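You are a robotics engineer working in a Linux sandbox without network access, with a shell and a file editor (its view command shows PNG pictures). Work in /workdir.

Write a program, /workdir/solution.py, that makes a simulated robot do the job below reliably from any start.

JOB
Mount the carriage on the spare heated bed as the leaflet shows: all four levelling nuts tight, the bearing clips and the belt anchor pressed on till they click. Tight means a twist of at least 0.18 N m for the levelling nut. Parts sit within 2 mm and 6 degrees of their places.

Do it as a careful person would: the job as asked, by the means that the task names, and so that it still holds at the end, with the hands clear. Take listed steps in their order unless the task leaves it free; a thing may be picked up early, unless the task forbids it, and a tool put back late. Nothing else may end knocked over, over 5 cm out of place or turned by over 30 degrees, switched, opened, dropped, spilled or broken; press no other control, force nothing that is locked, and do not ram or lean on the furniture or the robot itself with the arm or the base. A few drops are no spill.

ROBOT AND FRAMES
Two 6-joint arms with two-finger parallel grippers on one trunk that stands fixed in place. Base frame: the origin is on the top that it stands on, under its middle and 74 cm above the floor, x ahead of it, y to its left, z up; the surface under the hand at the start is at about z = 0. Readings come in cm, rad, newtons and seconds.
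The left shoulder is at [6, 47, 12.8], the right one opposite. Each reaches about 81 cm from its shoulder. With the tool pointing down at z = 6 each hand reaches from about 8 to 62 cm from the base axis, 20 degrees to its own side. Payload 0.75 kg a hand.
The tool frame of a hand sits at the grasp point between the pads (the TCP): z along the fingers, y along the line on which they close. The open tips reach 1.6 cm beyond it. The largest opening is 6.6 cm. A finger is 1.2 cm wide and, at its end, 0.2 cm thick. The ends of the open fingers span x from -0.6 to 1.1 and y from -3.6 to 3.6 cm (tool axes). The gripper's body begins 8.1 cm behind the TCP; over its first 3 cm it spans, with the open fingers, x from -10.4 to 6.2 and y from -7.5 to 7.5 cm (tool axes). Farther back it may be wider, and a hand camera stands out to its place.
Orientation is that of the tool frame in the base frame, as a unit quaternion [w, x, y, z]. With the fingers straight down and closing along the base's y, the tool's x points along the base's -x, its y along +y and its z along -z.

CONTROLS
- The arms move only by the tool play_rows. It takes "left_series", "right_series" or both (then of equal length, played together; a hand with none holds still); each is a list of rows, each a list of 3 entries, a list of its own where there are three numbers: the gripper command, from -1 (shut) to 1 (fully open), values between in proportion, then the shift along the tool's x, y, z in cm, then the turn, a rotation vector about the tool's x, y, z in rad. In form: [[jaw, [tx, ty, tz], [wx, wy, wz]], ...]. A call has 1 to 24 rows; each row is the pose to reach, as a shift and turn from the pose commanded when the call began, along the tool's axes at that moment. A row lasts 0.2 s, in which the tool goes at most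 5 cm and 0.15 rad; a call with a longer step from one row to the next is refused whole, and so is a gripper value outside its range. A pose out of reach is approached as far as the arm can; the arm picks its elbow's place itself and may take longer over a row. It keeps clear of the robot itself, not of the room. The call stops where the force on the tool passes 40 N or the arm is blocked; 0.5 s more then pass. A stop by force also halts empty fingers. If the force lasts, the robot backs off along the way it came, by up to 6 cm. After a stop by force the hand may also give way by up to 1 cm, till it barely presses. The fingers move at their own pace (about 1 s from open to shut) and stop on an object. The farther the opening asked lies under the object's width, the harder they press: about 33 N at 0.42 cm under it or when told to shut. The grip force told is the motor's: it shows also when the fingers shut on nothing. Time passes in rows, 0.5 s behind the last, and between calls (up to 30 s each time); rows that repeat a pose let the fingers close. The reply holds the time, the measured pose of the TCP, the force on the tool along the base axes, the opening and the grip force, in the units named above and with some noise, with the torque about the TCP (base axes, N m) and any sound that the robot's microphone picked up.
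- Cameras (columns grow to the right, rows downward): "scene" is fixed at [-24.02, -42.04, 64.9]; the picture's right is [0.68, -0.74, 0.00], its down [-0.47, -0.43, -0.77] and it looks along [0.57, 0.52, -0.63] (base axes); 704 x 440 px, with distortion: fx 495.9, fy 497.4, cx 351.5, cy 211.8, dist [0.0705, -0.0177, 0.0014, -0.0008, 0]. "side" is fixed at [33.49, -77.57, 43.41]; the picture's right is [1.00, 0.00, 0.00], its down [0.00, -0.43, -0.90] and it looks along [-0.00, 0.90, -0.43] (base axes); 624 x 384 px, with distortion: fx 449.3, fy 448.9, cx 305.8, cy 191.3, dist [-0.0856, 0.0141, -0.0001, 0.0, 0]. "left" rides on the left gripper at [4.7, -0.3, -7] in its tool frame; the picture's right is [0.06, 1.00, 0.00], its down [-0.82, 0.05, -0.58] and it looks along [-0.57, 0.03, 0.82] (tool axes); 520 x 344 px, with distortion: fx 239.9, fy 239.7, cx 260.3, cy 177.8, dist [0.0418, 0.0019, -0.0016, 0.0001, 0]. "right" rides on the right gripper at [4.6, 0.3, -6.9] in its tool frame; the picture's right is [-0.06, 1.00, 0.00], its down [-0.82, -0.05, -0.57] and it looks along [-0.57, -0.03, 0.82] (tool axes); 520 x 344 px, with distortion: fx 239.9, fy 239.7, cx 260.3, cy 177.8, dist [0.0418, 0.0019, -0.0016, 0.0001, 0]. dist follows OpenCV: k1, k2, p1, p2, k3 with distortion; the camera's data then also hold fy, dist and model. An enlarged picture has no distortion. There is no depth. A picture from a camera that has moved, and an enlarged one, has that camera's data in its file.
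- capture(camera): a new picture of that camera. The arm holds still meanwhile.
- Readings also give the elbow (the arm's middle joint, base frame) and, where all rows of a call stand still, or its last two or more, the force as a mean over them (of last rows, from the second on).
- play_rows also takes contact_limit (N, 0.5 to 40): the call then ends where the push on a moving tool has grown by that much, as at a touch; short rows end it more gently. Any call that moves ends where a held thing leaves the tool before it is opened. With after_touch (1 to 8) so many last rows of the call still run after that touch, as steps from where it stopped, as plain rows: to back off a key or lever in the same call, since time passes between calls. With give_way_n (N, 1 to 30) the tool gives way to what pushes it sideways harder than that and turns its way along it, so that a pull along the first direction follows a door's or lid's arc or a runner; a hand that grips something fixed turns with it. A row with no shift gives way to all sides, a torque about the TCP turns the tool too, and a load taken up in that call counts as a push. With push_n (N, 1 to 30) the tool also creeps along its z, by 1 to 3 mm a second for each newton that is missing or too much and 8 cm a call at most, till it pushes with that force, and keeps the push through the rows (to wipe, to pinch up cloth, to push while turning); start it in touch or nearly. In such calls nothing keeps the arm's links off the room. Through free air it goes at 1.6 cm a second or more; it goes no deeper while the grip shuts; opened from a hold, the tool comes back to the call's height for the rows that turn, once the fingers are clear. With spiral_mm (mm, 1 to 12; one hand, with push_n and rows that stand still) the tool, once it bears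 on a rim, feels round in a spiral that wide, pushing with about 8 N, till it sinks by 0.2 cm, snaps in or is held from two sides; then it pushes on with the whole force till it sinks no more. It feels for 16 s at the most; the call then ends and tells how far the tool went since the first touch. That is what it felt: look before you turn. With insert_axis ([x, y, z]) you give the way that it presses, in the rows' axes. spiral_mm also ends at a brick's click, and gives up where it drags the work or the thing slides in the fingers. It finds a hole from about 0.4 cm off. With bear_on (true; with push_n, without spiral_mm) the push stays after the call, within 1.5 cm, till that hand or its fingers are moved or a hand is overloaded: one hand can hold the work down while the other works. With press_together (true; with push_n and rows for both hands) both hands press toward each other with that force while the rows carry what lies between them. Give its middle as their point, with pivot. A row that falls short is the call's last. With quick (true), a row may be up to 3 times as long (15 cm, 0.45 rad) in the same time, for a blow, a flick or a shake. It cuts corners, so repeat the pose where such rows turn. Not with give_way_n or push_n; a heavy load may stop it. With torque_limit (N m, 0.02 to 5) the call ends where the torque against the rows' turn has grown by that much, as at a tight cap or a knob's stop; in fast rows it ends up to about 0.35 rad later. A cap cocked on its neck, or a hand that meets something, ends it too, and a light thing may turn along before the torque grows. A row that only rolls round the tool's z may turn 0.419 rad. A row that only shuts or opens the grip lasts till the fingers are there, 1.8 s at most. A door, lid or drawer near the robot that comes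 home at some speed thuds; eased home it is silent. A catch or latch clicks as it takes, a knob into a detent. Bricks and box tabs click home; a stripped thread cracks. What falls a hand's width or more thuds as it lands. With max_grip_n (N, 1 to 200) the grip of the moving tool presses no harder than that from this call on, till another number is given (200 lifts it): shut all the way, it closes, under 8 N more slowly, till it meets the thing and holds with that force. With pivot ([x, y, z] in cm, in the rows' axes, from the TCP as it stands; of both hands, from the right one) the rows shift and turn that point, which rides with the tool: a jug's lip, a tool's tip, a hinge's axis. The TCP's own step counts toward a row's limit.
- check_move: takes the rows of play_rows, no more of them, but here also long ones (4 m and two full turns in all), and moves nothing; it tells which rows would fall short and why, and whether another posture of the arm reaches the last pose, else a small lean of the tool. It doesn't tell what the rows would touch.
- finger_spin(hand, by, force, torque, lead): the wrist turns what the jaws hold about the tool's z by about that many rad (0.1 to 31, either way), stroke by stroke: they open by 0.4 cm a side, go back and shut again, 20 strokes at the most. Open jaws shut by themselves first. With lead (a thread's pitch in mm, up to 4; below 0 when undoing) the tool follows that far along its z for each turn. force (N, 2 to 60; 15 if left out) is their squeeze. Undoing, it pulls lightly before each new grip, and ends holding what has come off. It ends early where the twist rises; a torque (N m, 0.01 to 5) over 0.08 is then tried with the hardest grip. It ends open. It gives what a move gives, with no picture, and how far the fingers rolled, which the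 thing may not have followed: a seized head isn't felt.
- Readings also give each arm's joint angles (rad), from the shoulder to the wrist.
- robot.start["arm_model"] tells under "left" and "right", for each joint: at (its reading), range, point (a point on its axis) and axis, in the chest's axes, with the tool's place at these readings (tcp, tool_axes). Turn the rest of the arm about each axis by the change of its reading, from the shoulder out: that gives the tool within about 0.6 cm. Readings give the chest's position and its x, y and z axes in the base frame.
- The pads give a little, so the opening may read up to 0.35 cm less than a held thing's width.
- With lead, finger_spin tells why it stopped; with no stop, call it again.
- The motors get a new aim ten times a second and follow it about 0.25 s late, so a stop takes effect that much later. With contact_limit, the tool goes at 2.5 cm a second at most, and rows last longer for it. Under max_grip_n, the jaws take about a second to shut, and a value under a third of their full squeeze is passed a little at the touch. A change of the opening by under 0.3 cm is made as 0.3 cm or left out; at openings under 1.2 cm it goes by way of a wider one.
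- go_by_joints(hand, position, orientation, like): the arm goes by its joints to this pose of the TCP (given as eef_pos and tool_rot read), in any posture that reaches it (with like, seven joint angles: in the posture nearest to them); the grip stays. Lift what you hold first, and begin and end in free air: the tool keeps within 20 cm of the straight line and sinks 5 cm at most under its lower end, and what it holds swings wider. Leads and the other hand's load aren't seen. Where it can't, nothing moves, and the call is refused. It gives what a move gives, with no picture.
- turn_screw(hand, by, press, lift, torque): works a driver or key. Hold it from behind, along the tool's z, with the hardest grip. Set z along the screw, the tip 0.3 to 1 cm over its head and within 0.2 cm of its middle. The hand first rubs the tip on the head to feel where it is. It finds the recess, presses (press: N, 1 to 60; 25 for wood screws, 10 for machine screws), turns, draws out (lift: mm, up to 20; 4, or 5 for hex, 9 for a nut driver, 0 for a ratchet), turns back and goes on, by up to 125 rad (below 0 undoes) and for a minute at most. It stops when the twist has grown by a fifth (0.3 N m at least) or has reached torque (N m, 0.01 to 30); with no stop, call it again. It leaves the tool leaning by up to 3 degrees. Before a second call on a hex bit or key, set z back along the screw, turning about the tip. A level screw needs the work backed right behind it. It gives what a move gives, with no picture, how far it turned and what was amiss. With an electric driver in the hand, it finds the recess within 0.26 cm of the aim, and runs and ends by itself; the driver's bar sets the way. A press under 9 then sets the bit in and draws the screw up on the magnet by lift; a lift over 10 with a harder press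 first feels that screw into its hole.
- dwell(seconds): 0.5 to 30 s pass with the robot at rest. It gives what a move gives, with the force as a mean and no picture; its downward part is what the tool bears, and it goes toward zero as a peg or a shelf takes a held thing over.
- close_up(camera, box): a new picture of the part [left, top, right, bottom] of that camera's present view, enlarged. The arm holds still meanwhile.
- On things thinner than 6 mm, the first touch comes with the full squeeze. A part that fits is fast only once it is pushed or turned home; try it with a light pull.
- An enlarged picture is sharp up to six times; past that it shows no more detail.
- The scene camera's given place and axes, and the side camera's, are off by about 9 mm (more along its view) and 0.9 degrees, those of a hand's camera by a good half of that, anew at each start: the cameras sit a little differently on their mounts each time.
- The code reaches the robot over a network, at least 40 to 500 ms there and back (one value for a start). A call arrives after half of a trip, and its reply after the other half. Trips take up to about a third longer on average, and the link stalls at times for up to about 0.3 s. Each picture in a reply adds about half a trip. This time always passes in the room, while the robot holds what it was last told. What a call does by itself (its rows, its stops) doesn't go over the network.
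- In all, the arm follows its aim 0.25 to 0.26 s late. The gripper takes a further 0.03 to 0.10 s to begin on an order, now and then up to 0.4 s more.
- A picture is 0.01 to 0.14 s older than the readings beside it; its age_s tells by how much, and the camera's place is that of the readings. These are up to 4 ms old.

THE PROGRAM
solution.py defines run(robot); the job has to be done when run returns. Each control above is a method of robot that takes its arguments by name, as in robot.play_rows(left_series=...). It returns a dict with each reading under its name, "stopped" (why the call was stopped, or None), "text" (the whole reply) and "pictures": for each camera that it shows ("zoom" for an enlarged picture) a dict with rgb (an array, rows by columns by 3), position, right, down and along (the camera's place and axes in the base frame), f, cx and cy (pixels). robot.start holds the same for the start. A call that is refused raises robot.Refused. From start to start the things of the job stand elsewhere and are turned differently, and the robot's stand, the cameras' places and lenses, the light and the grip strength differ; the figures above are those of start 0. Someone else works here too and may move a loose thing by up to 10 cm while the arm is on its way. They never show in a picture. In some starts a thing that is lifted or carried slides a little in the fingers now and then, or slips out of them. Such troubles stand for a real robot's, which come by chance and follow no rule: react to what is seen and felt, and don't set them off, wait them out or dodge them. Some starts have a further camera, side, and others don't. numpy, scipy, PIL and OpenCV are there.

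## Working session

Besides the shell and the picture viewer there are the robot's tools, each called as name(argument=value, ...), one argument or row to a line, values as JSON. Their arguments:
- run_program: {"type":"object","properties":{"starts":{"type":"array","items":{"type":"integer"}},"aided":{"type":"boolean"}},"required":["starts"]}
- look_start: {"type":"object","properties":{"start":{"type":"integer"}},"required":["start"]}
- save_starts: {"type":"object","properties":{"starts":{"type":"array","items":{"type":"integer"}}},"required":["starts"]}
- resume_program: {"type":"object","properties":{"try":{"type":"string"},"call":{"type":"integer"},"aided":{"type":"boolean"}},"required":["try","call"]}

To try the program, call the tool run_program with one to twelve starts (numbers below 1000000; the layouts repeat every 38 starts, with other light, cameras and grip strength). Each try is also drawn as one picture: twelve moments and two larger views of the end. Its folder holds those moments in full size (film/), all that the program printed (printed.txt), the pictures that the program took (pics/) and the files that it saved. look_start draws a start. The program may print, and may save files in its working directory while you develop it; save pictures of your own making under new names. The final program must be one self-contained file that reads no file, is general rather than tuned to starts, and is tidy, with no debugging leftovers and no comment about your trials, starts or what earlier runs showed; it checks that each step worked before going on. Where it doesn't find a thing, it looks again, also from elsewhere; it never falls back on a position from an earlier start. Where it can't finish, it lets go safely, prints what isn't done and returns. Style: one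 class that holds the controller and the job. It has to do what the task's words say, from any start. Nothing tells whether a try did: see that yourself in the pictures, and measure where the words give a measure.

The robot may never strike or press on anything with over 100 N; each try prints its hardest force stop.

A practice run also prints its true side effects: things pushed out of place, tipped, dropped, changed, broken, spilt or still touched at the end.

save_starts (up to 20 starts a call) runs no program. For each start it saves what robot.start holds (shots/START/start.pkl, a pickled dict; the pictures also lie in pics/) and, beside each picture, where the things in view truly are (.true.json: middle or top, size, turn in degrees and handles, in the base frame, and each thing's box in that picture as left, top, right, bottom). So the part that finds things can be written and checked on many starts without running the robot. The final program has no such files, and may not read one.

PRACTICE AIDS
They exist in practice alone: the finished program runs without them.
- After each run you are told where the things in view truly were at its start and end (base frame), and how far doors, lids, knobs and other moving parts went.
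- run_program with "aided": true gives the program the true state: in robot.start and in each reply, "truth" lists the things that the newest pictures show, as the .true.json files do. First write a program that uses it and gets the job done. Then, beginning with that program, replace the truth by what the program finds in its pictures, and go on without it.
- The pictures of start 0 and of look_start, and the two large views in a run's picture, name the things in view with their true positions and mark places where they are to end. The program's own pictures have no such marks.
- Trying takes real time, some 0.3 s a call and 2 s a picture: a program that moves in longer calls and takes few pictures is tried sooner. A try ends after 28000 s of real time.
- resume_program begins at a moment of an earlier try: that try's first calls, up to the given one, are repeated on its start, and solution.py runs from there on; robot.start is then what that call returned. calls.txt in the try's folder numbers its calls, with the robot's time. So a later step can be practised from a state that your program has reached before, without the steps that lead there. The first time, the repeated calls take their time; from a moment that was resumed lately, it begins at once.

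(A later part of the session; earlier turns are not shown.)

```bash
cd /workdir; cat src/c_vision.py
```

```text
# --------------------------------------------------------------------------------- vision

FINGER_EDGE = np.array([(1.8, 2.08, -3), (0.85, 0.12, 1.6), (0.85, 0, 1.6), (-0.16, 0, 1.6), (-1.8, 0.45, -3)])
FINGER_HULLS = [np.r_[FINGER_EDGE, [(-3, 0.8, -6.5), (2.4, 3.3, -6), (-2, 4, -6)]],
                np.array(list(product((-2, 2.3), (0.7, 5), (-3.3, -6))))]
GRID = np.arange(-90.0, 91)
OVEREXPOSED = 248


def level_grid(axis):
    """Points on the table whose x and y both run through some values."""
    return np.stack(np.broadcast_arrays(axis[:, None], axis, 0), -1)


def make_view(picture, wood=WOOD):
    axes = np.array([picture["right"], picture["down"], picture["along"]], float).T
    image = picture["rgb"].astype(np.float32)
    lens = picture.get("dist")
    return Record(image=image, wood=wood, free=np.ones(image.shape[:2], np.uint8),
                  focal=np.array([picture["f"], picture.get("fy", picture["f"])]),
                  centre=np.array([picture["cx"], picture["cy"]]),
                  lens=np.zeros(5) if lens is None else np.array(lens, float),
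                  pose=pose(Rotation.from_matrix(axes).as_matrix(), picture["position"]))


def project(view, frame, points):
    """Pixels of points that are given in a frame."""
    seen = apply(inv(view.pose) @ frame, points)
    x, y = np.moveaxis(np.clip(seen[..., :2] / np.maximum(seen[..., 2:], 1e-3), -4, 4), -1, 0)
    k1, k2, p1, p2, k3 = view.lens
    r = np.minimum(x * x + y * y, 2)
    gain = 1 + r * (k1 + r * (k2 + r * k3))
    bent = [x * gain + 2 * p1 * x * y + p2 * (r + 2 * x * x), y * gain + p1 * (r + 2 * y * y) + 2 * p2 * x * y]
    return np.stack(bent, -1) * view.focal + view.centre


def to_level(view, pixels, height):
    """Where the rays through some pixels come down to a height; far away if they never do."""
    flat = (np.array(pixels, float) - view.centre) / view.focal
    flat = cv2.undistortPoints(flat.reshape(-1, 1, 2), np.eye(3), view.lens)[:, 0]
    rays, eye = np.c_[flat, np.ones(len(flat))] @ view.pose[:3, :3].T, view.pose[:3, 3]
    return eye + rays * ((height - eye[2]) / np.minimum(rays[:, 2:], -1e-3))


def shows(view, pixels):
    """Which pixels lie inside the picture and are not behind the hand."""
    rows, columns = view.free.shape
    u, v = np.moveaxis(np.round(pixels).astype(int), -1, 0)
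    inside = (u > 2) & (u < columns - 3) & (v > 2) & (v < rows - 3)
    return inside & (view.free[np.clip(v, 0, rows - 1), np.clip(u, 0, columns - 1)] > 0)


def sample(image, pixels):
    pixels = pixels.astype(np.float32)
    return cv2.remap(image, pixels[..., 0], pixels[..., 1], cv2.INTER_LINEAR, borderMode=cv2.BORDER_REPLICATE)


def silhouette(view, frame, hulls, margin=0):
    mask = np.zeros_like(view.free)
    for points in hulls:
        hull = cv2.convexHull(np.round(project(view, frame, points) * 16).astype(np.int32))
        cv2.fillConvexPoly(mask, hull, 1, shift=4)
    return cv2.dilate(mask, np.ones((2 * margin + 1,) * 2))


def log_chroma(colours):
    logs = np.log(colours + 6)
    return np.stack([logs[..., 0] - logs[..., 1], logs[..., 2] - logs[..., 1]], -1)


def table_chroma(view, bed):
    """Samples of the table's colour from round the bed, where it is neither overexposed nor dark."""
    cells = level_grid(np.arange(-20, 20.1, 0.5))
    pixels = project(view, bed @ shift(z=-BED_HEIGHT), cells)
    colours = sample(view.image, pixels)[shows(view, pixels) & (beside(cells, (12.5, 10)) > 1.5)]
    return log_chroma(colours[(colours[:, 0] > 70) & (colours[:, 0] < OVEREXPOSED)])


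def hue_distances(view, colours):
    """How far colours lie from each material of CHROMA."""
    chroma = (log_chroma(colours) - view.wood).astype(np.float32)[..., None, :]
    start, end = np.array(list(CHROMA.values()), np.float32).transpose(1, 0, 2)
    # A part is pale only where it shines; in the shade such a colour is wood that the part lights up.
    shade = np.clip(np.log(np.percentile(view.image[::4, ::4, 0], 75) / (colours[..., 0] + 6)), 0, 1)[..., None]
    burnt = colours[..., None, :2] > OVEREXPOSED
    along = ((chroma - start) * (end - start)).sum(-1) / length(end - start) ** 2
    along = np.clip(along, 0.7 * shade * np.equal(HUES, "clip"),
                    1 + (shade - 0.4 * burnt[..., 0]) * np.equal(HUES, "wood"))
    miss = chroma - start - along[..., None] * (end - start)
    # An overexposed red or green may truly be brighter than it reads.
    return length(np.where(burnt & (miss * (1, -1) < 0), 0.25 * miss, miss))


def hue_mask(view, name):
    """The pixels that have a material's colour."""
    if not hasattr(view, "hues"):
        distances = hue_distances(view, cv2.GaussianBlur(view.image, (0, 0), 0.8))
        view.hues = np.where(distances.min(2) < 0.3, distances.argmin(2), -1)
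    return (view.hues == HUES.index(name)).astype(np.uint8) & view.free


def paper_mask(view):
    """The pixels of wide white things."""
    wood, green = hue_mask(view, "wood") > 0, view.image[..., 1]
    white = hue_mask(view, "bearing") & (green > (1.25 * np.median(green[wood]) if wood.any() else 150))
    size = 2 * int(0.6 * view.focal[0] / view.pose[2, 3]) + 1
    white = cv2.morphologyEx(white, cv2.MORPH_CLOSE, np.ones((3, 3)))
    return cv2.dilate(cv2.morphologyEx(white, cv2.MORPH_OPEN, np.ones((size, size))), np.ones((5, 5)))


def outline(view, frame, body, spacing=5):
    """Marks, some pixels apart, on those edges of a shape that show as a clean step in colour."""
    eye = apply(inv(frame), view.pose[:3, 3])
    solid, first, second = body.owners.T
    front = body.normals @ eye > body.offsets
    crease = np.abs(body.normals[solid, first, 2] - body.normals[solid, second, 2]) > 0.7
    edges = np.flatnonzero((front[solid, first] != front[solid, second]) | (front[solid, first] & crease))
    starts, ways = body.starts[edges], body.ends[edges] - body.starts[edges]
    counts = np.ceil(length(ways) / length(starts + ways / 2 - eye) * view.focal[0] / spacing).astype(int)
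    shares = np.concatenate([(np.arange(n) + 0.5) / n for n in counts])
    starts, ways, solid = (np.repeat(values, counts, 0) for values in (starts, ways, solid[edges]))
    marks = Record(points=starts + shares[:, None] * ways, along=unit(ways), solid=solid)
    marks = subset(marks, shows(view, project(view, frame, marks.points)))
    if not len(marks.points):
        return marks
    marks.out = unit(np.cross(marks.along, marks.points - eye))
    marks.out *= np.where(((marks.points - body.middles[marks.solid]) * marks.out).sum(1) < 0, -1, 1)[:, None]
    step = 2 / view.focal[0] * length(marks.points - eye)[:, None] * marks.out
    hits, shades = zip(*[cast(body, eye, marks.points + k * step) for k in (-1, -0.1, 0.1, 1)])
    material = body.materials[np.array(hits)]
    colour = np.array(list(COLOURS.values()))[material] * np.array(shades)[..., None]
    marks.inner, marks.outer, marks.contrast = material[1], material[2], unit(colour[1] - colour[2])
    mirror = (marks.inner == MATERIALS.index("bearing")) & (marks.outer != MATERIALS.index("hole"))
    return subset(marks, (hits[1] == marks.solid) & ~mirror & (length(colour[1] - colour[2]) > 45)
                  & (length(colour[0] - colour[1]) < 30) & (length(colour[2] - colour[3]) < 30))


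def find_edges(view, frame, marks, reach):
    """Looks across each mark of an outline, up to reach pixels far, for the step that it predicts."""
    pixels = project(view, frame, marks.points)
    tangent = unit(project(view, frame, marks.points + 0.01 * marks.along) - pixels)
    normal = tangent[:, ::-1] * (1, -1)
    normal *= np.sign(((project(view, frame, marks.points + 0.01 * marks.out) - pixels) * normal).sum(1))[:, None]
    steps = np.arange(-reach - 2.5, reach + 2.51, 0.5)
    grid = pixels[:, None] + steps[:, None] * normal[:, None]
    profile = sum(sample(view.image, grid + k * tangent[:, None]) for k in (-1, 0, 1)) / 3
    change = (profile[:, 2:-6] + profile[:, 3:-5] - profile[:, 5:-3] - profile[:, 6:-2]) / 3
    strength = (change * marks.contrast[:, None]).sum(2)
    weight = np.tile(np.exp(-0.5 * (steps[4:-4] / reach) ** 2), (len(pixels), 1))
    for name in ("spacer", "nut", "clip", "anchor"):
        rim = (marks.inner == MATERIALS.index(name)) & (marks.inner != marks.outer)
        if rim.any():
            distances = hue_distances(view, profile[rim])
            lead = np.delete(distances, HUES.index(name), -1).min(-1) - distances[..., HUES.index(name)]
            member = np.clip(0.5 + lead / 0.3, 0, 1)
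            strength[rim] = length(change[rim])
            weight[rim] *= np.clip(2 * (member[:, :-8] - member[:, 8:]), 0, 1)
    # The black plate ends where red begins, be it in the shade; a step from one red to another is a shadow's edge.
    over_bed = (marks.inner == MATERIALS.index("black")) & (marks.outer == MATERIALS.index("bed"))
    red, green = np.moveaxis(profile[over_bed, :-8, :2], -1, 0)
    strength[over_bed] = np.maximum(change[over_bed, :, 1], 0) - change[over_bed, :, 0]
    weight[over_bed] *= np.clip(1.5 - 5 * (red - green) / (red + green + 20), 0, 1)
    before, peak, after = strength[:, :-2], strength[:, 1:-1], strength[:, 2:]
    merit = np.where((peak >= before) & (peak > after), peak * weight[:, 1:-1], 0)
    best = np.arange(len(pixels)), merit.argmax(1)
    bend = np.minimum(before[best] - 2 * peak[best] + after[best], -1e-6)
    found = pixels + (steps[5:-5][best[1]] + 0.25 * (before[best] - after[best]) / bend)[:, None] * normal
    visible = shows(view, pixels)
    edges = Record(points=marks.points, pixels=found, normal=normal, inner=marks.inner)
    return subset(edges, visible & shows(view, found) & (merit[best] > 3)), visible.sum()


def edge_errors(view, frame, edges):
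    return ((project(view, frame, edges.points) - edges.pixels) * edges.normal).sum(1)


def track(view, marks_from, prior, spread, reaches=(6, 3, 2), start=None):
    """Fits a pose to a picture by its outline. The spread tells how sure the prior is, in its own axes."""
    frame, stiffness = prior if start is None else start, np.diag(1 / np.array(spread, float) ** 2)
    for reach in reaches:
        marks = marks_from(frame)
        edges, visible = find_edges(view, frame, marks, reach) if len(marks.points) else (marks, 0)
        if len(edges.points) < 6:
            return Record(pose=prior, score=0, count=0)
        slopes = jacobian(lambda step: edge_errors(view, frame @ twist(step), edges), np.zeros(6))
        errors, step = edge_errors(view, frame, edges), np.zeros(6)
        for rounds in range(1, 7):
            scale = max(reach / 2 / rounds, 0.6)
            weights = 1 / (1 + ((errors + slopes @ step) / scale) ** 2) ** 2
            information = slopes.T @ (weights[:, None] * slopes)
            pull = slopes.T @ (weights * errors) + stiffness @ untwist(inv(prior) @ frame)
            step = -np.linalg.solve(information + stiffness, pull)
        frame = frame @ twist(step)
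    count = (np.abs(edge_errors(view, frame, edges)) < max(1, view.focal[0] / 500)).sum()
    return Record(pose=frame, score=count / visible, count=count, information=information, edges=edges)


def track_shape(view, body, prior, spread, reaches=(6, 3, 2), start=None):
    return track(view, lambda frame: outline(view, frame, body), prior, spread, reaches, start)


def track_part(view, rest, body, prior, spread, reaches):
    """Fits a part. A nut is fitted as a disc first, and then by its teeth, however they stand."""
    def spun(angle):
        return rest.frame @ turn(Z, angle) @ inv(rest.frame)

    fit = track_shape(view, body, prior, spread, reaches)
    if rest.toothed:
        spread = np.maximum(spread, np.r_[0, 0, 0, 0.2 * np.abs(rest.frame[:3, 2])])
        fits = [track_shape(view, rest.toothed, prior @ spin, spread, (5, 3, 2), fit.pose @ spin)
                for spin in spun(np.arange(4) * TOOTH_ANGLE / 4)]
        fit = max(fits, key=lambda fit: fit.count)
        fit.pose = fit.pose @ spun(-heading(inv(prior @ rest.frame) @ fit.pose @ rest.frame))
    return fit


def find_bearing(view, frame, rest):
    """Searches round a pose for the two dark rings of a lying bearing, or for the dark end of a standing one.

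    Gives a guess at the pose in which they show best, with how much darker than their neighbourhood they are.
    """
    pixel = length(frame[:3, 3] - view.pose[:3, 3]) / view.focal[0]
    grey = np.log(cv2.GaussianBlur(view.image.mean(2), (0, 0), 0.035 / pixel) + 10)
    steps, top = np.arange(-1.2, 1.2, 0.06), np.array([0, 0, 2.4 if rest.round else 1.3])
    offsets = np.array(list(product(steps, steps, [0])))
    middles = project(view, frame, offsets + top) - project(view, frame, top)
    best = Record(kind="bearing", rest=rest, pose=frame, share=0)
    for angle in [0] if rest.round else np.arange(-90, 90, 5) * DEG:
        if rest.round:
            lines = [top + radius * turn(Z, np.arange(12) * 30 * DEG)[:, :3, 0] for radius in (0.5, 0.69, 0.69)]
        else:
            eye = apply(inv(frame @ turn(Z, angle)), view.pose[:3, 3])
            arc = np.arctan2(eye[0], eye[2] - 0.75) + np.linspace(-1, 1, 6)
            lines = [[(0.75 * np.sin(a), y + aside, 0.75 + 0.75 * np.cos(a)) for a in arc for y in (-RING, RING)]
                     for aside in (0, -0.15, 0.15)]
        lines = project(view, frame @ turn(Z, angle), lines)
        dark, left, right = (sample(grey, middles[:, None] + line) for line in lines)
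        darker = np.clip(np.minimum(left, right) - dark, -0.1, 0.7).reshape(len(offsets), -1, 2).mean(1).min(1)
        if darker.max() > best.share:
            best.pose, best.share = frame @ shift(*offsets[darker.argmax()]) @ turn(Z, angle), darker.max()
    return best


def finger_marks(opening, eye):
    """The outline of the dark fingertips, as the hand's camera sees it."""
    points, along, away = [], [], []
    for side, (first, last, count, out) in product((-1, 1), ((0, 1, 14, 1), (2, 3, 6, -1), (4, 3, 14, -1))):
        start, end = (FINGER_EDGE[[first, last]] + (0, opening / 2, 0)) * (1, side, 1)
        points += list(np.linspace(start, end, count + 2)[1:-1])
        along += [unit(end - start)] * count
        away += [(max(out, 0), side * out, max(out, 0))] * count
    points, along = np.array(points), np.array(along)
    out = unit(np.cross(along, points - eye))
    black = np.full(len(points), MATERIALS.index("black"))
    return Record(points=points, along=along, out=out * np.sign((out * away).sum(1))[:, None], inner=black,
                  outer=0 * black, contrast=np.tile(-unit(np.array([1, 0.6, 0.4])), (len(points), 1)))


def bed_rim(view):
    """Pixels on the border of the biggest red patch, save where the picture or a finger cuts it off."""
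    mask = cv2.morphologyEx(hue_mask(view, "bed"), cv2.MORPH_OPEN, np.ones((3, 3)))
    count, labels, stats, _ = cv2.connectedComponentsWithStats(mask)
    if count < 2 or stats[1:, cv2.CC_STAT_AREA].max() < 500:
        return None
    patch = (labels == 1 + stats[1:, cv2.CC_STAT_AREA].argmax()).astype(np.uint8)
    cv2.fillConvexPoly(patch, cv2.convexHull(cv2.findNonZero(patch)), 1)
    rim = cv2.findContours(patch, cv2.RETR_EXTERNAL, cv2.CHAIN_APPROX_NONE)[0][0][::2, 0]
    true = cv2.erode(view.free, np.ones((9, 9)), borderValue=0) & cv2.dilate(mask, np.ones((5, 5)))
    rim = rim[true[rim[:, 1], rim[:, 0]] > 0]
    return rim if len(rim) > 40 else None


def red_places(view):
    """The two poses that the bed may have if it is the biggest red patch of a picture; none without such a patch."""
    rim = bed_rim(view)
    if rim is None:
        return []
    middle, _, angle = cv2.minAreaRect(to_level(view, rim, BED_HEIGHT)[:, :2].astype(np.float32))
    return [shift(*middle, BED_HEIGHT) @ turn(Z, (angle + more) * DEG) for more in (0, 90)]


def fit_bed(view, guess):
    """Fits the bed, first to the border of its red face and then by all its edges. Gives None if it doesn't fit."""
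    rim = bed_rim(view)
    if rim is None:
        return None
    points = np.r_[[view.pose[:3, 3]], to_level(view, rim, BED_HEIGHT)]

    def placed(error):
        return view.pose @ twist(error) @ inv(view.pose) @ guess

    def misses(error):
        ends = apply(inv(placed(error)), points)
        hits = ends[0] + (ends[1:] - ends[0]) * ends[0, 2] / (ends[0, 2] - ends[1:, 2:])
        return np.r_[(np.abs(hits[:, :2]) - (11, 8.5)).max(1), error[:3] * 0.3, error[3:] * 3]

    error = np.zeros(6)
    for loss, scale in (("soft_l1", 0.5), ("cauchy", 0.2)):
        error = least_squares(misses, error, loss=loss, f_scale=scale).x
    if np.mean(np.abs(misses(error)[:-6]) < 0.5) < 0.6:
        return None
    fit = track_shape(view, shape(SOLIDS["bed"] + SOLIDS["nest"]), placed(error), [1] * 3 + [0.1] * 3, (5, 3, 2, 2))
    return fit if fit.score > 0.7 and fit.count > 120 else None


def patches(view, kind):
    """The borders of the whole patches of a part's colour."""
    mask = hue_mask(view, kind) & ~paper_mask(view) if kind == "bearing" else hue_mask(view, kind)
    mask = cv2.morphologyEx(mask, cv2.MORPH_OPEN, np.ones((3, 3)))
    if kind == "bearing":
        mask = cv2.morphologyEx(mask, cv2.MORPH_CLOSE, np.ones((5, 5)))
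    clear = cv2.erode(view.free, np.ones((3, 3)), borderValue=0)
    for border in cv2.findContours(mask, cv2.RETR_LIST, cv2.CHAIN_APPROX_NONE)[0]:
        if cv2.contourArea(border, True) < -20 and clear[border[:, 0, 1], border[:, 0, 0]].mean() > 0.93:
            yield border[:, 0]


def overlap(view, border, rest, frame):
    """Slides a part over its floor to cover a patch. Gives the pose and the share that they have in common."""
    scale, middle = 48 / np.ptp(border, axis=0).max(), border.mean(0)

    def paint(polygons):
        canvas = np.zeros((96, 96), np.uint8)
        for polygon in polygons:
            cv2.fillPoly(canvas, [np.round(((polygon - middle) * scale + 48) * 16).astype(np.int32)], 1, shift=4)
        return canvas

    def centre(canvas):
        moments = cv2.moments(canvas, True)
        return (np.array([moments["m10"], moments["m01"]]) / max(moments["m00"], 1) - 48) / scale + middle

    patch = cv2.dilate(paint([border]), np.ones((int(scale / 2) * 2 + 1,) * 2))
    for _ in range(2):
        covered = paint([cv2.convexHull(project(view, frame, hull).astype(np.float32))[:, 0] for hull in rest.hulls])
        ends = to_level(view, [centre(patch), centre(covered)], frame[2, 3] + rest.size[2] / 2)
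        frame = shift(*ends[0] - ends[1]) @ frame
    return frame, (patch & covered).sum() / (patch | covered).sum()


def guesses(view, border, kind, floor):
    """The ways in which a part could lie so as to make a patch, the likeliest first."""
    middle = to_level(view, [border.mean(0)], floor + 0.8)[0]
    depth = apply(inv(view.pose), middle)[2]
    pixel_area = depth ** 3 / view.focal[0] ** 2 / length(middle - view.pose[:3, 3])
    area = (cv2.contourArea(border) + len(border) / 2) * pixel_area
    if not (3 < area < 14 if kind == "nut" else 1.3 < area < 9):
        return []
    found = []
    for rest in RESTS[kind]:
        lopsided = kind in ("clip", "anchor") and rest.righted is RESTS[kind][0]
        for first in (0, 180)[:1 + lopsided]:
            angles = [0] if rest.round else np.arange(first, first + 180, 12) * DEG
            fits = [overlap(view, border, rest, shift(*middle[:2], floor) @ turn(Z, angle)) for angle in angles]
            frame, share = max(fits, key=lambda fit: fit[1])
            found.append(Record(kind=kind, rest=rest, pose=frame, share=share))
    return sorted(found, key=lambda guess: -guess.share)


def stands_alone(view, border):
    """Whether a patch is surrounded by bare table or paper."""
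    ring = (border - border.mean(0)) * 1.3 + 4 * unit(border - border.mean(0)) + border.mean(0)
    u, v = np.round(ring[shows(view, ring)]).astype(int).T
    return (hue_mask(view, "wood") | paper_mask(view))[v, u].sum() > 0.55 * len(u)


def far_edge(views, nearest):
    """For each y of GRID, the x at which a leaflet stands on the table, at nearest or beyond."""
    cells = level_grid(GRID)
    votes = np.zeros(cells.shape[:2])
    for view in views:
        pixels, green = project(view, np.eye(4), cells), view.image[..., 1]
        pale = hue_mask(view, "bearing") & (green > 0.7 * np.median(green[view.free > 0]))
        pale = cv2.morphologyEx(pale & view.unknown, cv2.MORPH_OPEN, np.ones((3, 3)))
        votes += shows(view, pixels) * sample(pale - 2.0 * hue_mask(view, "wood"), pixels)
    blocked = cv2.morphologyEx((votes > 0).astype(np.uint8), cv2.MORPH_CLOSE, np.ones((3, 5)))
    blocked = cv2.morphologyEx(blocked & (votes > -3), cv2.MORPH_OPEN, np.ones((1, 9)))
    blocked[GRID < nearest], blocked[-1] = 0, 1
    return cv2.erode(GRID[blocked.argmax(0)][None] - 0.5, np.ones((1, 5)))[0]


def rough_carriage(view, height):
    """The level pose at a height in which the carriage's plate best covers the dark and grey pixels of a picture."""
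    axis, near = np.arange(-20, 80, 0.5), level_grid(np.arange(-15, 15.1, 0.5))
    pixels = project(view, shift(z=height), level_grid(axis))
    red = cv2.GaussianBlur(view.image[..., 0], (0, 0), 1)
    dark = red < (0.4 + 0.35 * hue_mask(view, "bearing")) * np.percentile(red[view.free > 0], 75)
    votes = (shows(view, pixels) * sample(2 * dark.astype(np.float32) - 1, pixels)).astype(np.float32)
    best = -np.inf, None
    for angle in np.arange(0, 180, 3) * DEG:
        x, y, _ = np.abs(apply(turn(Z, -angle), near)).transpose(2, 0, 1)
        plate = (x < 11.1) & (y < 8.6) & ((y > 6.4) | (x < 6.9) & ((x > 3.5) | (y < 1.4)))
        around = (x < 12.6) & (y < 10.1) & ~plate
        scores = cv2.filter2D(votes, -1, plate / plate.sum() - around / around.sum(), borderType=cv2.BORDER_CONSTANT)
        if scores.max() > best[0]:
            i, j = np.unravel_index(scores.argmax(), scores.shape)
            best = scores.max(), shift(axis[i], axis[j], height) @ turn(Z, angle)
    return best[1]


def bare_table(views):
    """The cells of GRID that the pictures show to be bare wood."""
    cells = level_grid(GRID)
    votes = np.zeros(cells.shape[:2])
    for view in views:
        pixels = project(view, np.eye(4), cells)
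        votes += shows(view, pixels) * sample(hue_mask(view, "wood") - np.float32(0.4), pixels)
    return votes > 0
```

```bash
cd /workdir; cat src/d_control.py
```

```text
# ------------------------------------------------------------------- controller and the job

# How far an arm may be from its drawing: joint zeros, camera seat, and the height and lean of its foot.
ARM_SPREAD = np.r_[0.02, 0.01, 0.01, 0.05, 0.05, 0.08, [1.0] * 3, [0.008] * 3, 0.1, 0.1, 0.1, 0.003, 0.003]
TRAVEL_HEIGHT = 10
JAW_GAP = 1.3
LEANS = (0, 10, -10, 20, -20, 30, -30, 38, -38, 45, -45)
# A part that has tipped over is taken at this lean, and set down leaning the other way.
RIGHTING_LEAN = 38
# In a tight place the jaws may be turned and tipped by so many degrees from a part's faces; it then follows them.
SKEWS = list(product((0, 15, -15), (0, 12, -12)))
ANY_TURN, HALF_TURN = np.arange(0, 360, 15) * DEG, (0, np.pi)
# For each part: the grip that fits it (its spins and leans, the fingertips' height on the part, and where along
# the pads it sits), the turns that leave it the same, the share of its outline that a good fit explains, the
# heights over its seat at which it begins to go in and at which it is surely in, its play there in x and y, and
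# whether it snaps on or else how far off its seat a picture may show it.
KINDS = {
    "spacer": Record(spins=(), leans=LEANS[:5], height=0.6, pad=0.3, turns=ANY_TURN, score=0.5,
                     entry=3.6, inside=3.1, play=(0.1, 0.1), snaps=False, leeway=(0.4, 0.4, 0.4)),
    "carriage": Record(spins=(0, 180), leans=(0,), height=0.12, pad=0.35, turns=HALF_TURN, score=0.6,
                       entry=1.8, inside=1.47, play=(0.1, 0.1), snaps=False, leeway=(0.4, 0.4, 0.3)),
    "nut": Record(spins=(), leans=LEANS[:5], height=0.3, pad=0.3, turns=ANY_TURN, score=0.5,
                  entry=1.4, inside=1.07, play=(0.1, 0.1), snaps=False),
    "bearing": Record(spins=(0, 180), leans=LEANS[:3], height=0.65, pad=0.38, turns=HALF_TURN, score=0.55,
                      entry=0.4, inside=0.18, play=(0.3, 0.06), snaps=False, leeway=(0.25, 0.16, 0.2)),
    "clip": Record(spins=(90, 270), leans=(0,), height=0.8, pad=0.3, turns=HALF_TURN, score=0.6,
                   entry=0.6, inside=0.3, play=(0.2, 0.05), snaps=True),
    "anchor": Record(spins=(0, 90, 180, 270), leans=(0,), height=0.9, pad=0.3, turns=HALF_TURN, score=0.6,
                     entry=0.9, inside=0.3, play=(0.07, 0.07), snaps=True),
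}
PLATE_HEIGHT = 2.2
# The steps of the leaflet: each kind of part with its seats in the bed's frame.
STEPS = {"spacer": [shift(x, y) for x, y in STUDS], "carriage": [shift(z=PLATE_HEIGHT)],
         "nut": [shift(x, y, PLATE_HEIGHT) for x, y in STUDS],
         "bearing": [shift(x, y, PLATE_HEIGHT) for x, y in CRADLES],
         "clip": [shift(x, y, PLATE_HEIGHT) for x, y in CRADLES], "anchor": [shift(z=PLATE_HEIGHT)]}
JOINT_STIFFNESS, WRIST_STIFFNESS, WRIST_FRICTION = 295, 13.3, 0.055
# With the elbow bent less than this, the arm wanders up and down by itself.
STEADY_ELBOW = 0.8
# Its rounded edges make a held clip look so much farther from the camera's side of the hand than it is.
CLIP_BIAS = 0.06
# The share of its width that a rubber spacer keeps between the fingers.
SPACER_SQUASH = 0.875
NUT_OPENING, ROLL, TWIST, THREAD_LENGTH = 5.0, 2.7, 0.31, 0.44


class Assembler:
    """Drives the two arms and does the job."""

    def __init__(self, robot):
        self.robot = robot
        self.state = robot.start
        self.pictures = robot.start["pictures"]
        self.arms = {hand: Record(errors=np.zeros(len(ARM_SPREAD)), command=None, opening=FULL_OPENING,
                                  held=None, fingers=None, sightings=[], wood=WOOD, swatches=[]) for hand in SIDE}
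        self.bed = None
        self.far_edge = np.full(len(GRID), 50.0)
        self.parts = []
        self.mounted = []
        self.bare = None
        self.snapped = False
        self.surveys = 0
        self.failures = []

    # ---- readings and calibrated kinematics

    def call(self, control, **arguments):
        reply = getattr(self.robot, control)(**arguments)
        if "left_joint angles" in reply:
            self.state = reply
        for sound in re.findall("snap|click|pop", str(reply.get("heard"))):
            self.snapped = sound != "pop"
        return reply

    def joints(self, hand):
        """The joint readings, refined with the finer reading of the tool's place."""
        joints = np.array(self.state[hand + "_joint angles"])[[0, 1, 3, 4, 5, 6]]
        places = forward(hand, joints + 1e-5 * np.eye(7, 6))[:, :3, 3]
        return joints + 1e-5 * (self.state[hand + "_eef_pos"] - places[6]) @ np.linalg.pinv(places[:6] - places[6])

    def width(self, hand):
        return self.state[hand + "_gripper_width"]

    @staticmethod
    def foot(hand, errors):
        return shift(6, 47 * SIDE[hand]) @ twist(np.r_[errors[12:], 0]) @ shift(-6, -47 * SIDE[hand])

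    def tool(self, hand, joints=None, errors=None):
        """The true pose of the tool at some joint readings."""
        joints = self.joints(hand) if joints is None else joints
        errors = self.arms[hand].errors if errors is None else errors
        return self.foot(hand, errors) @ forward(hand, joints + errors[:6])

    def mount(self, hand, errors=None):
        errors = self.arms[hand].errors if errors is None else errors
        return CAMERA_MOUNT[hand] @ twist(errors[6:12])

    def solve(self, hand, tool, roll=None):
        """The joint readings at which the tool truly has a pose, or None if it is out of reach.

        Coming from a given roll, the wrist stays at the end of its range rather than jump to the other end.
        """
        errors = self.arms[hand].errors
        joints = inverse(hand, inv(self.foot(hand, errors)) @ tool)
        if joints is None:
            return None
        joints = joints - errors[:6]
        if roll is not None:
            joints[5] = np.clip(np.unwrap([roll, joints[5]])[1], *0.999 * JOINT_RANGE[:, 5])
        inside = (joints > JOINT_RANGE[0]).all() and (joints < JOINT_RANGE[1]).all()
        return joints if inside and arm_is_clear(hand, joints) else None

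    # ---- motion

    def slack(self, hand, joints):
        held = self.arms[hand].held
        return joint_slack(hand, joints, 0.22 if held and held.kind == "carriage" else 0)

    def resync(self, hand):
        """Makes the arm's command known again after a call that has changed it by itself."""
        arm, joints = self.arms[hand], self.joints(hand)
        arm.command = joints - np.mean(self.slack(hand, joints), 0)
        target = forward(hand, arm.command)
        try:
            self.call("go_by_joints", hand=hand, position=target[:3, 3].tolist(),
                      orientation=np.roll(Rotation.from_matrix(target[:3, :3]).as_quat(), 1).tolist(),
                      like=self.state[hand + "_joint angles"])
        except self.robot.Refused:
            arm.command = joints

    def send(self, hand, commands):
        """Plays joint commands as rows. Returns the last reply; a stop ends the series."""
        arm = self.arms[hand]
        while True:
            dense = []
            for before, after in zip([arm.command] + commands, commands):
                for count in range(int(np.abs(after - before).max() / 0.15) + 1, 200):
                    between = np.linspace(before, after, count + 1)
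                    steps = untwist(inv(forward(hand, between[:-1])) @ forward(hand, between[1:]))
                    if length(steps[:, :3]).max() < 4.5 and length(steps[:, 3:]).max() < 0.14:
                        break
                dense += list(between[1:])
            batch = np.array_split(np.array(dense), (len(dense) + 19) // 20)[0]
            reply = self.play(hand, untwist(inv(forward(hand, arm.command)) @ forward(hand, batch)), batch[-1])
            commands = dense[len(batch):]
            if reply["stopped"] or not commands:
                return reply

    def play(self, hand, steps, command, **limits):
        """Plays shifts and turns that end at a joint command."""
        arm = self.arms[hand]
        jaw = float(np.clip(2 * arm.opening / FULL_OPENING - 1, -1, 1))
        rows = [[jaw, step[:3], step[3:]] for step in steps.tolist()]
        reply = self.call("play_rows", **{hand + "_series": rows}, **limits)
        arm.command = command
        if reply["stopped"] or "out of reach" in reply["text"]:
            self.resync(hand)
        if "force" in (reply["stopped"] or ""):
            self.note_bump(hand)
        if arm.held and self.width(hand) < arm.held.width - 0.5:
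            raise InterruptedError(f"the {arm.held.kind} has slipped out of the {hand} hand")
        return reply

    def note_bump(self, hand):
        """Takes what a hand has met in the air, far ahead, for a leaflet, and keeps clear of it from now on."""
        x, y, z = apply(self.tool(hand), hand_points(self.width(hand))).T
        if z.min() > 2.5 and x[z.argmin()] > 52:
            near = np.abs(GRID - y[z.argmin()]) < 10
            self.far_edge[near] = np.minimum(self.far_edge[near], (x - 0.48 * z).max() - 1)

    def roll(self, hand, angle, pace=0.41, **limits):
        """Rolls the tool about its own axis to an angle, clockwise from the middle of its range."""
        command = self.arms[hand].command
        way = angle + SIDE[hand] * command[5]
        shares = np.r_[np.linspace(0, 1, int(abs(way) / pace) + 2)[1:], 1]
        steps = np.outer(shares, (0, 0, 0, 0, 0, way))
        return self.play(hand, steps, np.r_[command[:5], -SIDE[hand] * angle], **limits)

    def follow(self, hand, path):
        """Drives the joints through a path of readings, leading each by its friction."""
        arm, here = self.arms[hand], self.joints(hand)
        moving = np.abs(np.array(path) - here).max(0) > 4e-4
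        lag, commands, previous = here - arm.command, [], here
        for joints in path:
            rising, falling = self.slack(hand, joints)
            if np.abs(joints - here).max() < 0.1:
                rising, falling = np.minimum(rising, lag), np.maximum(falling, lag)
            step = (joints - previous) * moving
            lag = np.where(step > 0, rising, np.where(step < 0, falling, lag))
            commands += [] if commands else [here - lag]
            commands.append(joints - lag)
            previous = joints
        self.send(hand, commands)

    @staticmethod
    def eased(rows):
        """Shares of a way that takes about so many rows, beginning and ending gently."""
        time = np.linspace(0, 1, int(1.3 * rows) + 3)[1:]
        return time - 0.7 * np.sin(2 * np.pi * time) / (2 * np.pi)

    def line(self, hand, target, speed=12):
        """Moves the tool straight to a true pose, as far as the arm reaches."""
        start = self.tool(hand)
        step = untwist(inv(start) @ target)
        rows = max(length(step[:3]) / (0.2 * speed), length(step[3:]) / 0.1)
        path = [self.joints(hand)]
        for share in self.eased(rows):
            joints = self.solve(hand, start @ twist(share * step), path[-1][5])
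            path += [] if joints is None else [joints]
        if len(path) > 1:
            self.follow(hand, path[1:])

    def swing(self, hand, goal):
        """Moves by the joints to a set of readings."""
        here = self.joints(hand)
        rows = np.abs((goal - here) / (0.07, 0.07, 0.09, 0.11, 0.11, 0.11)).max()
        self.follow(hand, [here + share * (goal - here) for share in self.eased(rows)])

    def relax(self, hand):
        """Puts each joint's command in the middle of its friction, where the joint doesn't creep."""
        joints = self.joints(hand)
        goal = joints - np.mean(self.slack(hand, joints), 0)
        self.send(hand, list(np.linspace(self.arms[hand].command, goal, 4)[1:]))

    def radius(self, hand):
        return length(self.tool(hand)[:2, 3] - shoulder(hand)[:2])

    def sink(self, hand, depth):
        """Lowers or lifts the tool a little by the shoulder alone, which gives the cleanest path."""
        arm, joints = self.arms[hand], self.joints(hand)
        goal = arm.command.copy()
        goal[1] = joints[1] + depth / self.radius(hand) - self.slack(hand, joints)[int(depth < 0)][1]
        self.send(hand, list(np.linspace(arm.command, goal, 5)[1:]))

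    def hover(self, hand, tool, height):
        """Goes to where the shoulder alone can lower the tool by a height into a pose. Tells whether it got there."""
        joints = self.solve(hand, tool)
        if joints is not None:
            self.line(hand, self.tool(hand, joints - SHOULDER * height / self.radius(hand)), speed=6)
            self.relax(hand)
        return length(self.tool(hand)[:2, 3] - tool[:2, 3]) < 2

    def trim(self, hand, offset, goal, tolerance, twist_tolerance):
        """Steers the wrist until a frame on the tool, lowered by the shoulder, would land on a goal."""
        def miss(joints):
            for _ in range(2):
                joints = joints + SHOULDER * ((self.tool(hand, joints) @ offset)[2, 3] - goal[2, 3]) / radius
            landed = self.tool(hand, joints) @ offset
            return np.r_[goal[:2, 3] - landed[:2, 3], heading(goal @ inv(landed))]

        radius = self.radius(hand)
        for attempt in range(10):
            joints = self.joints(hand)
            error = miss(joints)
            self.say('  trim', error * [1, 1, 57])
            close = max(length(error[:2]) / tolerance, abs(error[2]) / twist_tolerance) < 1 + attempt / 10
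            if close or length(error[:2]) > 4:
                break
            step = -np.linalg.solve(jacobian(miss, joints)[:, 3:], error)
            command = self.arms[hand].command + np.r_[0, 0, 0, step] * (1 if length(error[:2]) > 0.15 else 0.7)
            command[3:] = np.clip(command, *JOINT_RANGE)[3:]
            # The robot ignores very small changes, so the shoulder makes a detour within its friction.
            self.send(hand, [command - 0.005 * SHOULDER, command] * 2)

    def feel_down(self, hand, offset, height, step=0.25):
        """Lowers a frame on the tool to a height, or until it meets something. Tells how far above it stays."""
        def above():
            return (self.tool(hand) @ offset)[2, 3] - height

        self.sink(hand, max(above() - 2 * step, 0.1))
        pressed, softness = 0, max(1, (self.radius(hand) / 46) ** 2)
        while above() > 0.05 and pressed < softness * (0.3 if above() < 3 * step else 0.6):
            before, way = above(), min(step, above() + 0.05)
            command = self.arms[hand].command + SHOULDER * way / self.radius(hand)
            self.send(hand, [command] * 2)
            pressed = max(0, pressed + way - before + above())
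            self.say('  feel %.2f %.2f' % (above(), pressed), (self.tool(hand) @ offset)[:2, 3], self.state[hand + '_wrist_force'])
        return above()

    def press(self, hand, force):
        """Pushes straight down with about a force (N), to which the shoulder and the elbow each give their share."""
        arm, joints = self.arms[hand], self.joints(hand)
        rising, falling = self.slack(hand, joints)
        goal = joints - (rising + (falling - rising) * (1 - SHOULDER) / 2)
        goal += joint_torques(hand, joints, [(5, (0, 0, -force), TIP)]) / JOINT_STIFFNESS
        goal = np.where((0, 1, 1, 0, 0, 0), goal, arm.command)
        self.send(hand, list(np.linspace(arm.command, goal, 4)[1:]) + [goal])

    def clearance(self, tool, opening, blocks=()):
        """Least room between the hand and the table, the trunk, the leaflets and some blocks."""
        points = hand_points(opening)
        margin = np.clip(-0.12 * points[:, 2], 0, 1)
        points = apply(tool, points)
        x, y, z = points.T
        trunk_radius = np.interp(z, (4, 7, 11, 13, 40), (5.1, 4.3, 3.5, 2.3, 7))
        trunk = np.hypot(x + 0.35 * np.maximum(z - 11, 0), y) - trunk_radius
        gaps = [z + 0.3, trunk, np.maximum((np.interp(y, GRID, self.far_edge) - x) * 0.9 + z * 0.43, z - 30)]
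        if blocks:
            frames, halves, radii, tops = (np.array(values)[:, None] for values in zip(*blocks))
            local = (points - frames[..., :3, 3]) @ frames[:, 0, :3, :3]
            gaps.append(np.maximum(beside(local, halves) - radii, local[..., 2] - tops).min(0))
        return (np.min(gaps, 0) - margin).min()

    def travel(self, hand, target):
        """Goes to a pose by way of a height at which the hand passes over everything."""
        arm, goal = self.arms[hand], self.raised(hand, target, 0)
        for other in SIDE.keys() - {hand}:
            if self.tool(other)[1, 3] * SIDE[other] < 42 and target[1, 3] * SIDE[hand] < 46:
                self.park(other)
        ends = [self.tool(hand), target]
        for height in range(TRAVEL_HEIGHT, 34, 4):
            ways = [self.raised(hand, end, height) for end in ends]
            tools = self.tool(hand, np.linspace(*ways, 15))
            if min(min(self.clearance(tool, arm.opening), tool[2, 3] - 8.5) for tool in tools[1:-1]) > 0.5:
                break
        if ends[0][2, 3] < height - 0.5:
            self.line(hand, self.tool(hand, ways[0]), speed=18)
        self.swing(hand, ways[1])
        if length(ways[1] - goal) > 1e-3:
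            self.line(hand, self.tool(hand, goal), speed=18)

    def raised(self, hand, tool, height):
        """Joint readings for a pose lifted to a height, moved toward or from the shoulder as far as need be."""
        inward = unit(shoulder(hand)[:2] - tool[:2, 3])
        for distance in sorted(np.arange(-12, 30, 0.5), key=abs):
            joints = self.solve(hand, shift(*distance * inward, max(0, height - tool[2, 3])) @ tool)
            if joints is not None:
                return joints
        return self.joints(hand)

    def park(self, hand):
        self.travel(hand, shift(34, 47 * SIDE[hand], 20) @ DOWN)

    # ---- pictures

    def look(self, hand, at=None, zoom=1):
        """A picture from a hand, with the camera's calibrated pose; enlarged round a point if one is given."""
        camera = self.tool(hand) @ self.mount(hand)
        if zoom == 1:
            picture = self.call("capture", camera=hand)["pictures"][hand]
        else:
            whole = make_view(self.pictures[hand])
            whole.pose, size = camera, np.array(whole.free.shape[::-1])
            corner = np.clip(project(whole, np.eye(4), at) - size / zoom / 2, 0, size - size / zoom)
            area = np.r_[corner, corner + size / zoom].astype(int).tolist()
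            picture = self.call("close_up", camera=hand, box=area)["pictures"]["zoom"]
        view = make_view(picture, self.arms[hand].wood)
        view.pose, view.tool, view.joints = camera, self.tool(hand), self.joints(hand)
        hulls = [(hull + (0, self.width(hand) / 2, 0)) * (1, side, 1) for hull in FINGER_HULLS for side in (-1, 1)]
        view.free = 1 - silhouette(view, view.tool, hulls, 3)
        return view

    def viewpoint(self, hand, point, distance, spin=0.0, lean=0.0, way=0.0):
        """A clear tool pose that points at a place from a distance, leaning as little as it must, or None."""
        swing = np.arctan2(*(point - shoulder(hand))[1::-1])
        for out, extra in product(sorted(np.arange(-25, 56, 5) * DEG, key=abs), (0, 0.5, -0.5, 1.2, -1.2)):
            tool = (shift(*point) @ turn(Z, swing) @ turn(Y, -out) @ turn(Z, way) @ turn(Y, -lean)
                    @ turn(Z, spin - swing + extra - way) @ DOWN @ shift(z=-distance))
            if self.solve(hand, tool) is not None and self.clearance(tool, FULL_OPENING) > 1:
                return tool
        return None

    def look_at(self, hand, place, distance, spin=0.0, short=0):
        """Goes and takes a picture of a place, pointing so far short of it. Gives None if the hand can't get there."""
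        tool = self.viewpoint(hand, apply(shift(*place[:2]) @ turn(Z, spin), (-short, 0, 0)), distance, spin)
        if tool is None:
            return None
        self.travel(hand, tool)
        return self.look(hand)

    # ---- calibration

    def see_fingers(self, hand):
        """Measures where the camera sits on the hand from the outline of the open fingers."""
        view = self.look(hand)
        view.free[:] = 1
        fit = track(view, lambda frame: finger_marks(self.width(hand), (inv(frame) @ view.pose)[:3, 3]),
                    view.tool, [1] * 3 + [0.008] * 3, (28, 20, 12, 6, 3, 2))
        if fit.score > 0.7:
            arm = self.arms[hand]
            arm.fingers = Record(seen=inv(view.pose) @ fit.pose, weights=self.whitening(fit.information, 0.005))
            arm.errors[6:12] = untwist(inv(arm.fingers.seen @ CAMERA_MOUNT[hand]))

    @staticmethod
    def whitening(information, floor, noise=0):
        """Weights that turn the error of a fitted pose into numbers of about one."""
        spread = inv(information / 2 + 1e-6 * np.eye(6)) + np.diag([floor] * 3 + [floor / 30] * 3) ** 2 + noise
        return np.linalg.cholesky(inv(spread)).T

    def see_bed(self, hand):
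        """Adds to a hand's calibration what it sees from where it is: the bed's pose and the table's colour."""
        def apart(joints):
            return untwist(inv(self.tool(hand, joints) @ self.mount(hand) @ seen) @ fit.pose)

        arm, view = self.arms[hand], self.look(hand)
        fit = fit_bed(view, self.bed)
        if fit:
            seen = inv(view.pose) @ fit.pose
            wobble = 7e-4 * jacobian(apart, view.joints)
            weights = self.whitening(fit.information, 0.01, wobble @ wobble.T)
            arm.sightings.append((view.joints, seen, weights))
            arm.swatches += list(table_chroma(view, fit.pose))
            arm.wood = np.median(arm.swatches, 0) if len(arm.swatches) > 2000 else WOOD

    def adjust(self):
        """Fits both arms' errors and the bed's place to all that the cameras have measured."""
        def unpack(scaled):
            bed = shift(*scaled[:2] * 3) @ self.bed @ turn(Z, scaled[2] * 0.1)
            return bed, dict(zip(SIDE, scaled[3:].reshape(2, -1) * ARM_SPREAD))

        def misses(scaled):
            bed, errors = unpack(scaled)
            out = [scaled]
            for hand, arm in self.arms.items():
                mount = self.mount(hand, errors[hand])
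                if arm.fingers:
                    out.append(arm.fingers.weights @ untwist(inv(mount @ arm.fingers.seen)))
                if arm.sightings:
                    joints, seen, weights = map(np.array, zip(*arm.sightings))
                    apart = untwist(inv(self.tool(hand, joints, errors[hand]) @ mount @ seen) @ bed)
                    out.append(np.einsum("nij,nj->ni", weights, apart).ravel())
            return np.concatenate(out)

        start = np.concatenate([np.zeros(3)] + [arm.errors / ARM_SPREAD for arm in self.arms.values()])
        start = least_squares(misses, start, max_nfev=6).x
        self.bed, errors = unpack(least_squares(misses, start, loss="soft_l1", f_scale=2, max_nfev=30).x)
        for hand, arm in self.arms.items():
            arm.errors = errors[hand]

    def find_bed(self):
        """Finds the bed with the left hand: where the first pictures show red, or else here and there on the table."""
        places = [guess[:2, 3] for picture in self.pictures.values() for guess in red_places(make_view(picture))[:1]]
        places = [place for place in places if length(place - shoulder("left")[:2]) < 65]
        for place, spin in product(places + list(product((32, 22, 42), (10, 25, -5))), (0, -0.8)):
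            for _ in range(2):
                view = self.look_at("left", place, 23, spin, 7)
                reds = red_places(view) if view else []
                fits = [fit for fit in (fit_bed(view, guess) for guess in reds) if fit and tilt(fit.pose) < 0.2]
                if fits:
                    bed = max(fits, key=lambda fit: fit.count).pose
                    self.bed = shift(*bed[:2, 3], BED_HEIGHT) @ turn(Z, heading(bed) % np.pi)
                    self.far_edge[:] = self.bed[0, 3] + 18
                    return
                if not reds:
                    break
                place = reds[0][:2, 3]
        raise RuntimeError("the bed was not found")

    def calibrate(self, hand):
        arm = self.arms[hand]
        for k, spin in enumerate([0, 0.9, 1.7, 2.5, -2.5, -1.7, -0.9, 0.2, 1.3, 2.1, -2.1, -1.3, -0.4, 0.5]):
            if len(arm.sightings) >= 8 and arm.fingers:
                return
            distance, spin = (13, 19)[k % 2], spin + np.arctan2(*(self.bed[:3, 3] - shoulder(hand))[1::-1])
            tool = self.viewpoint(hand, self.bed[:3, 3], distance, spin)
            aim = self.bed[:3, 3] + (0 if tool is None else 4 * tool[:3, 0] * (1, 1, 0))
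            tool = self.viewpoint(hand, aim, distance, spin, 0.2, 2.4 * k)
            if tool is None:
                continue
            self.travel(hand, tool)
            if not arm.fingers:
                self.see_fingers(hand)
            self.see_bed(hand)
            if len(arm.sightings) == 2:
                self.adjust()
        if len(arm.sightings) < 5:
            raise RuntimeError(f"the {hand} arm could not be calibrated on the bed")
```

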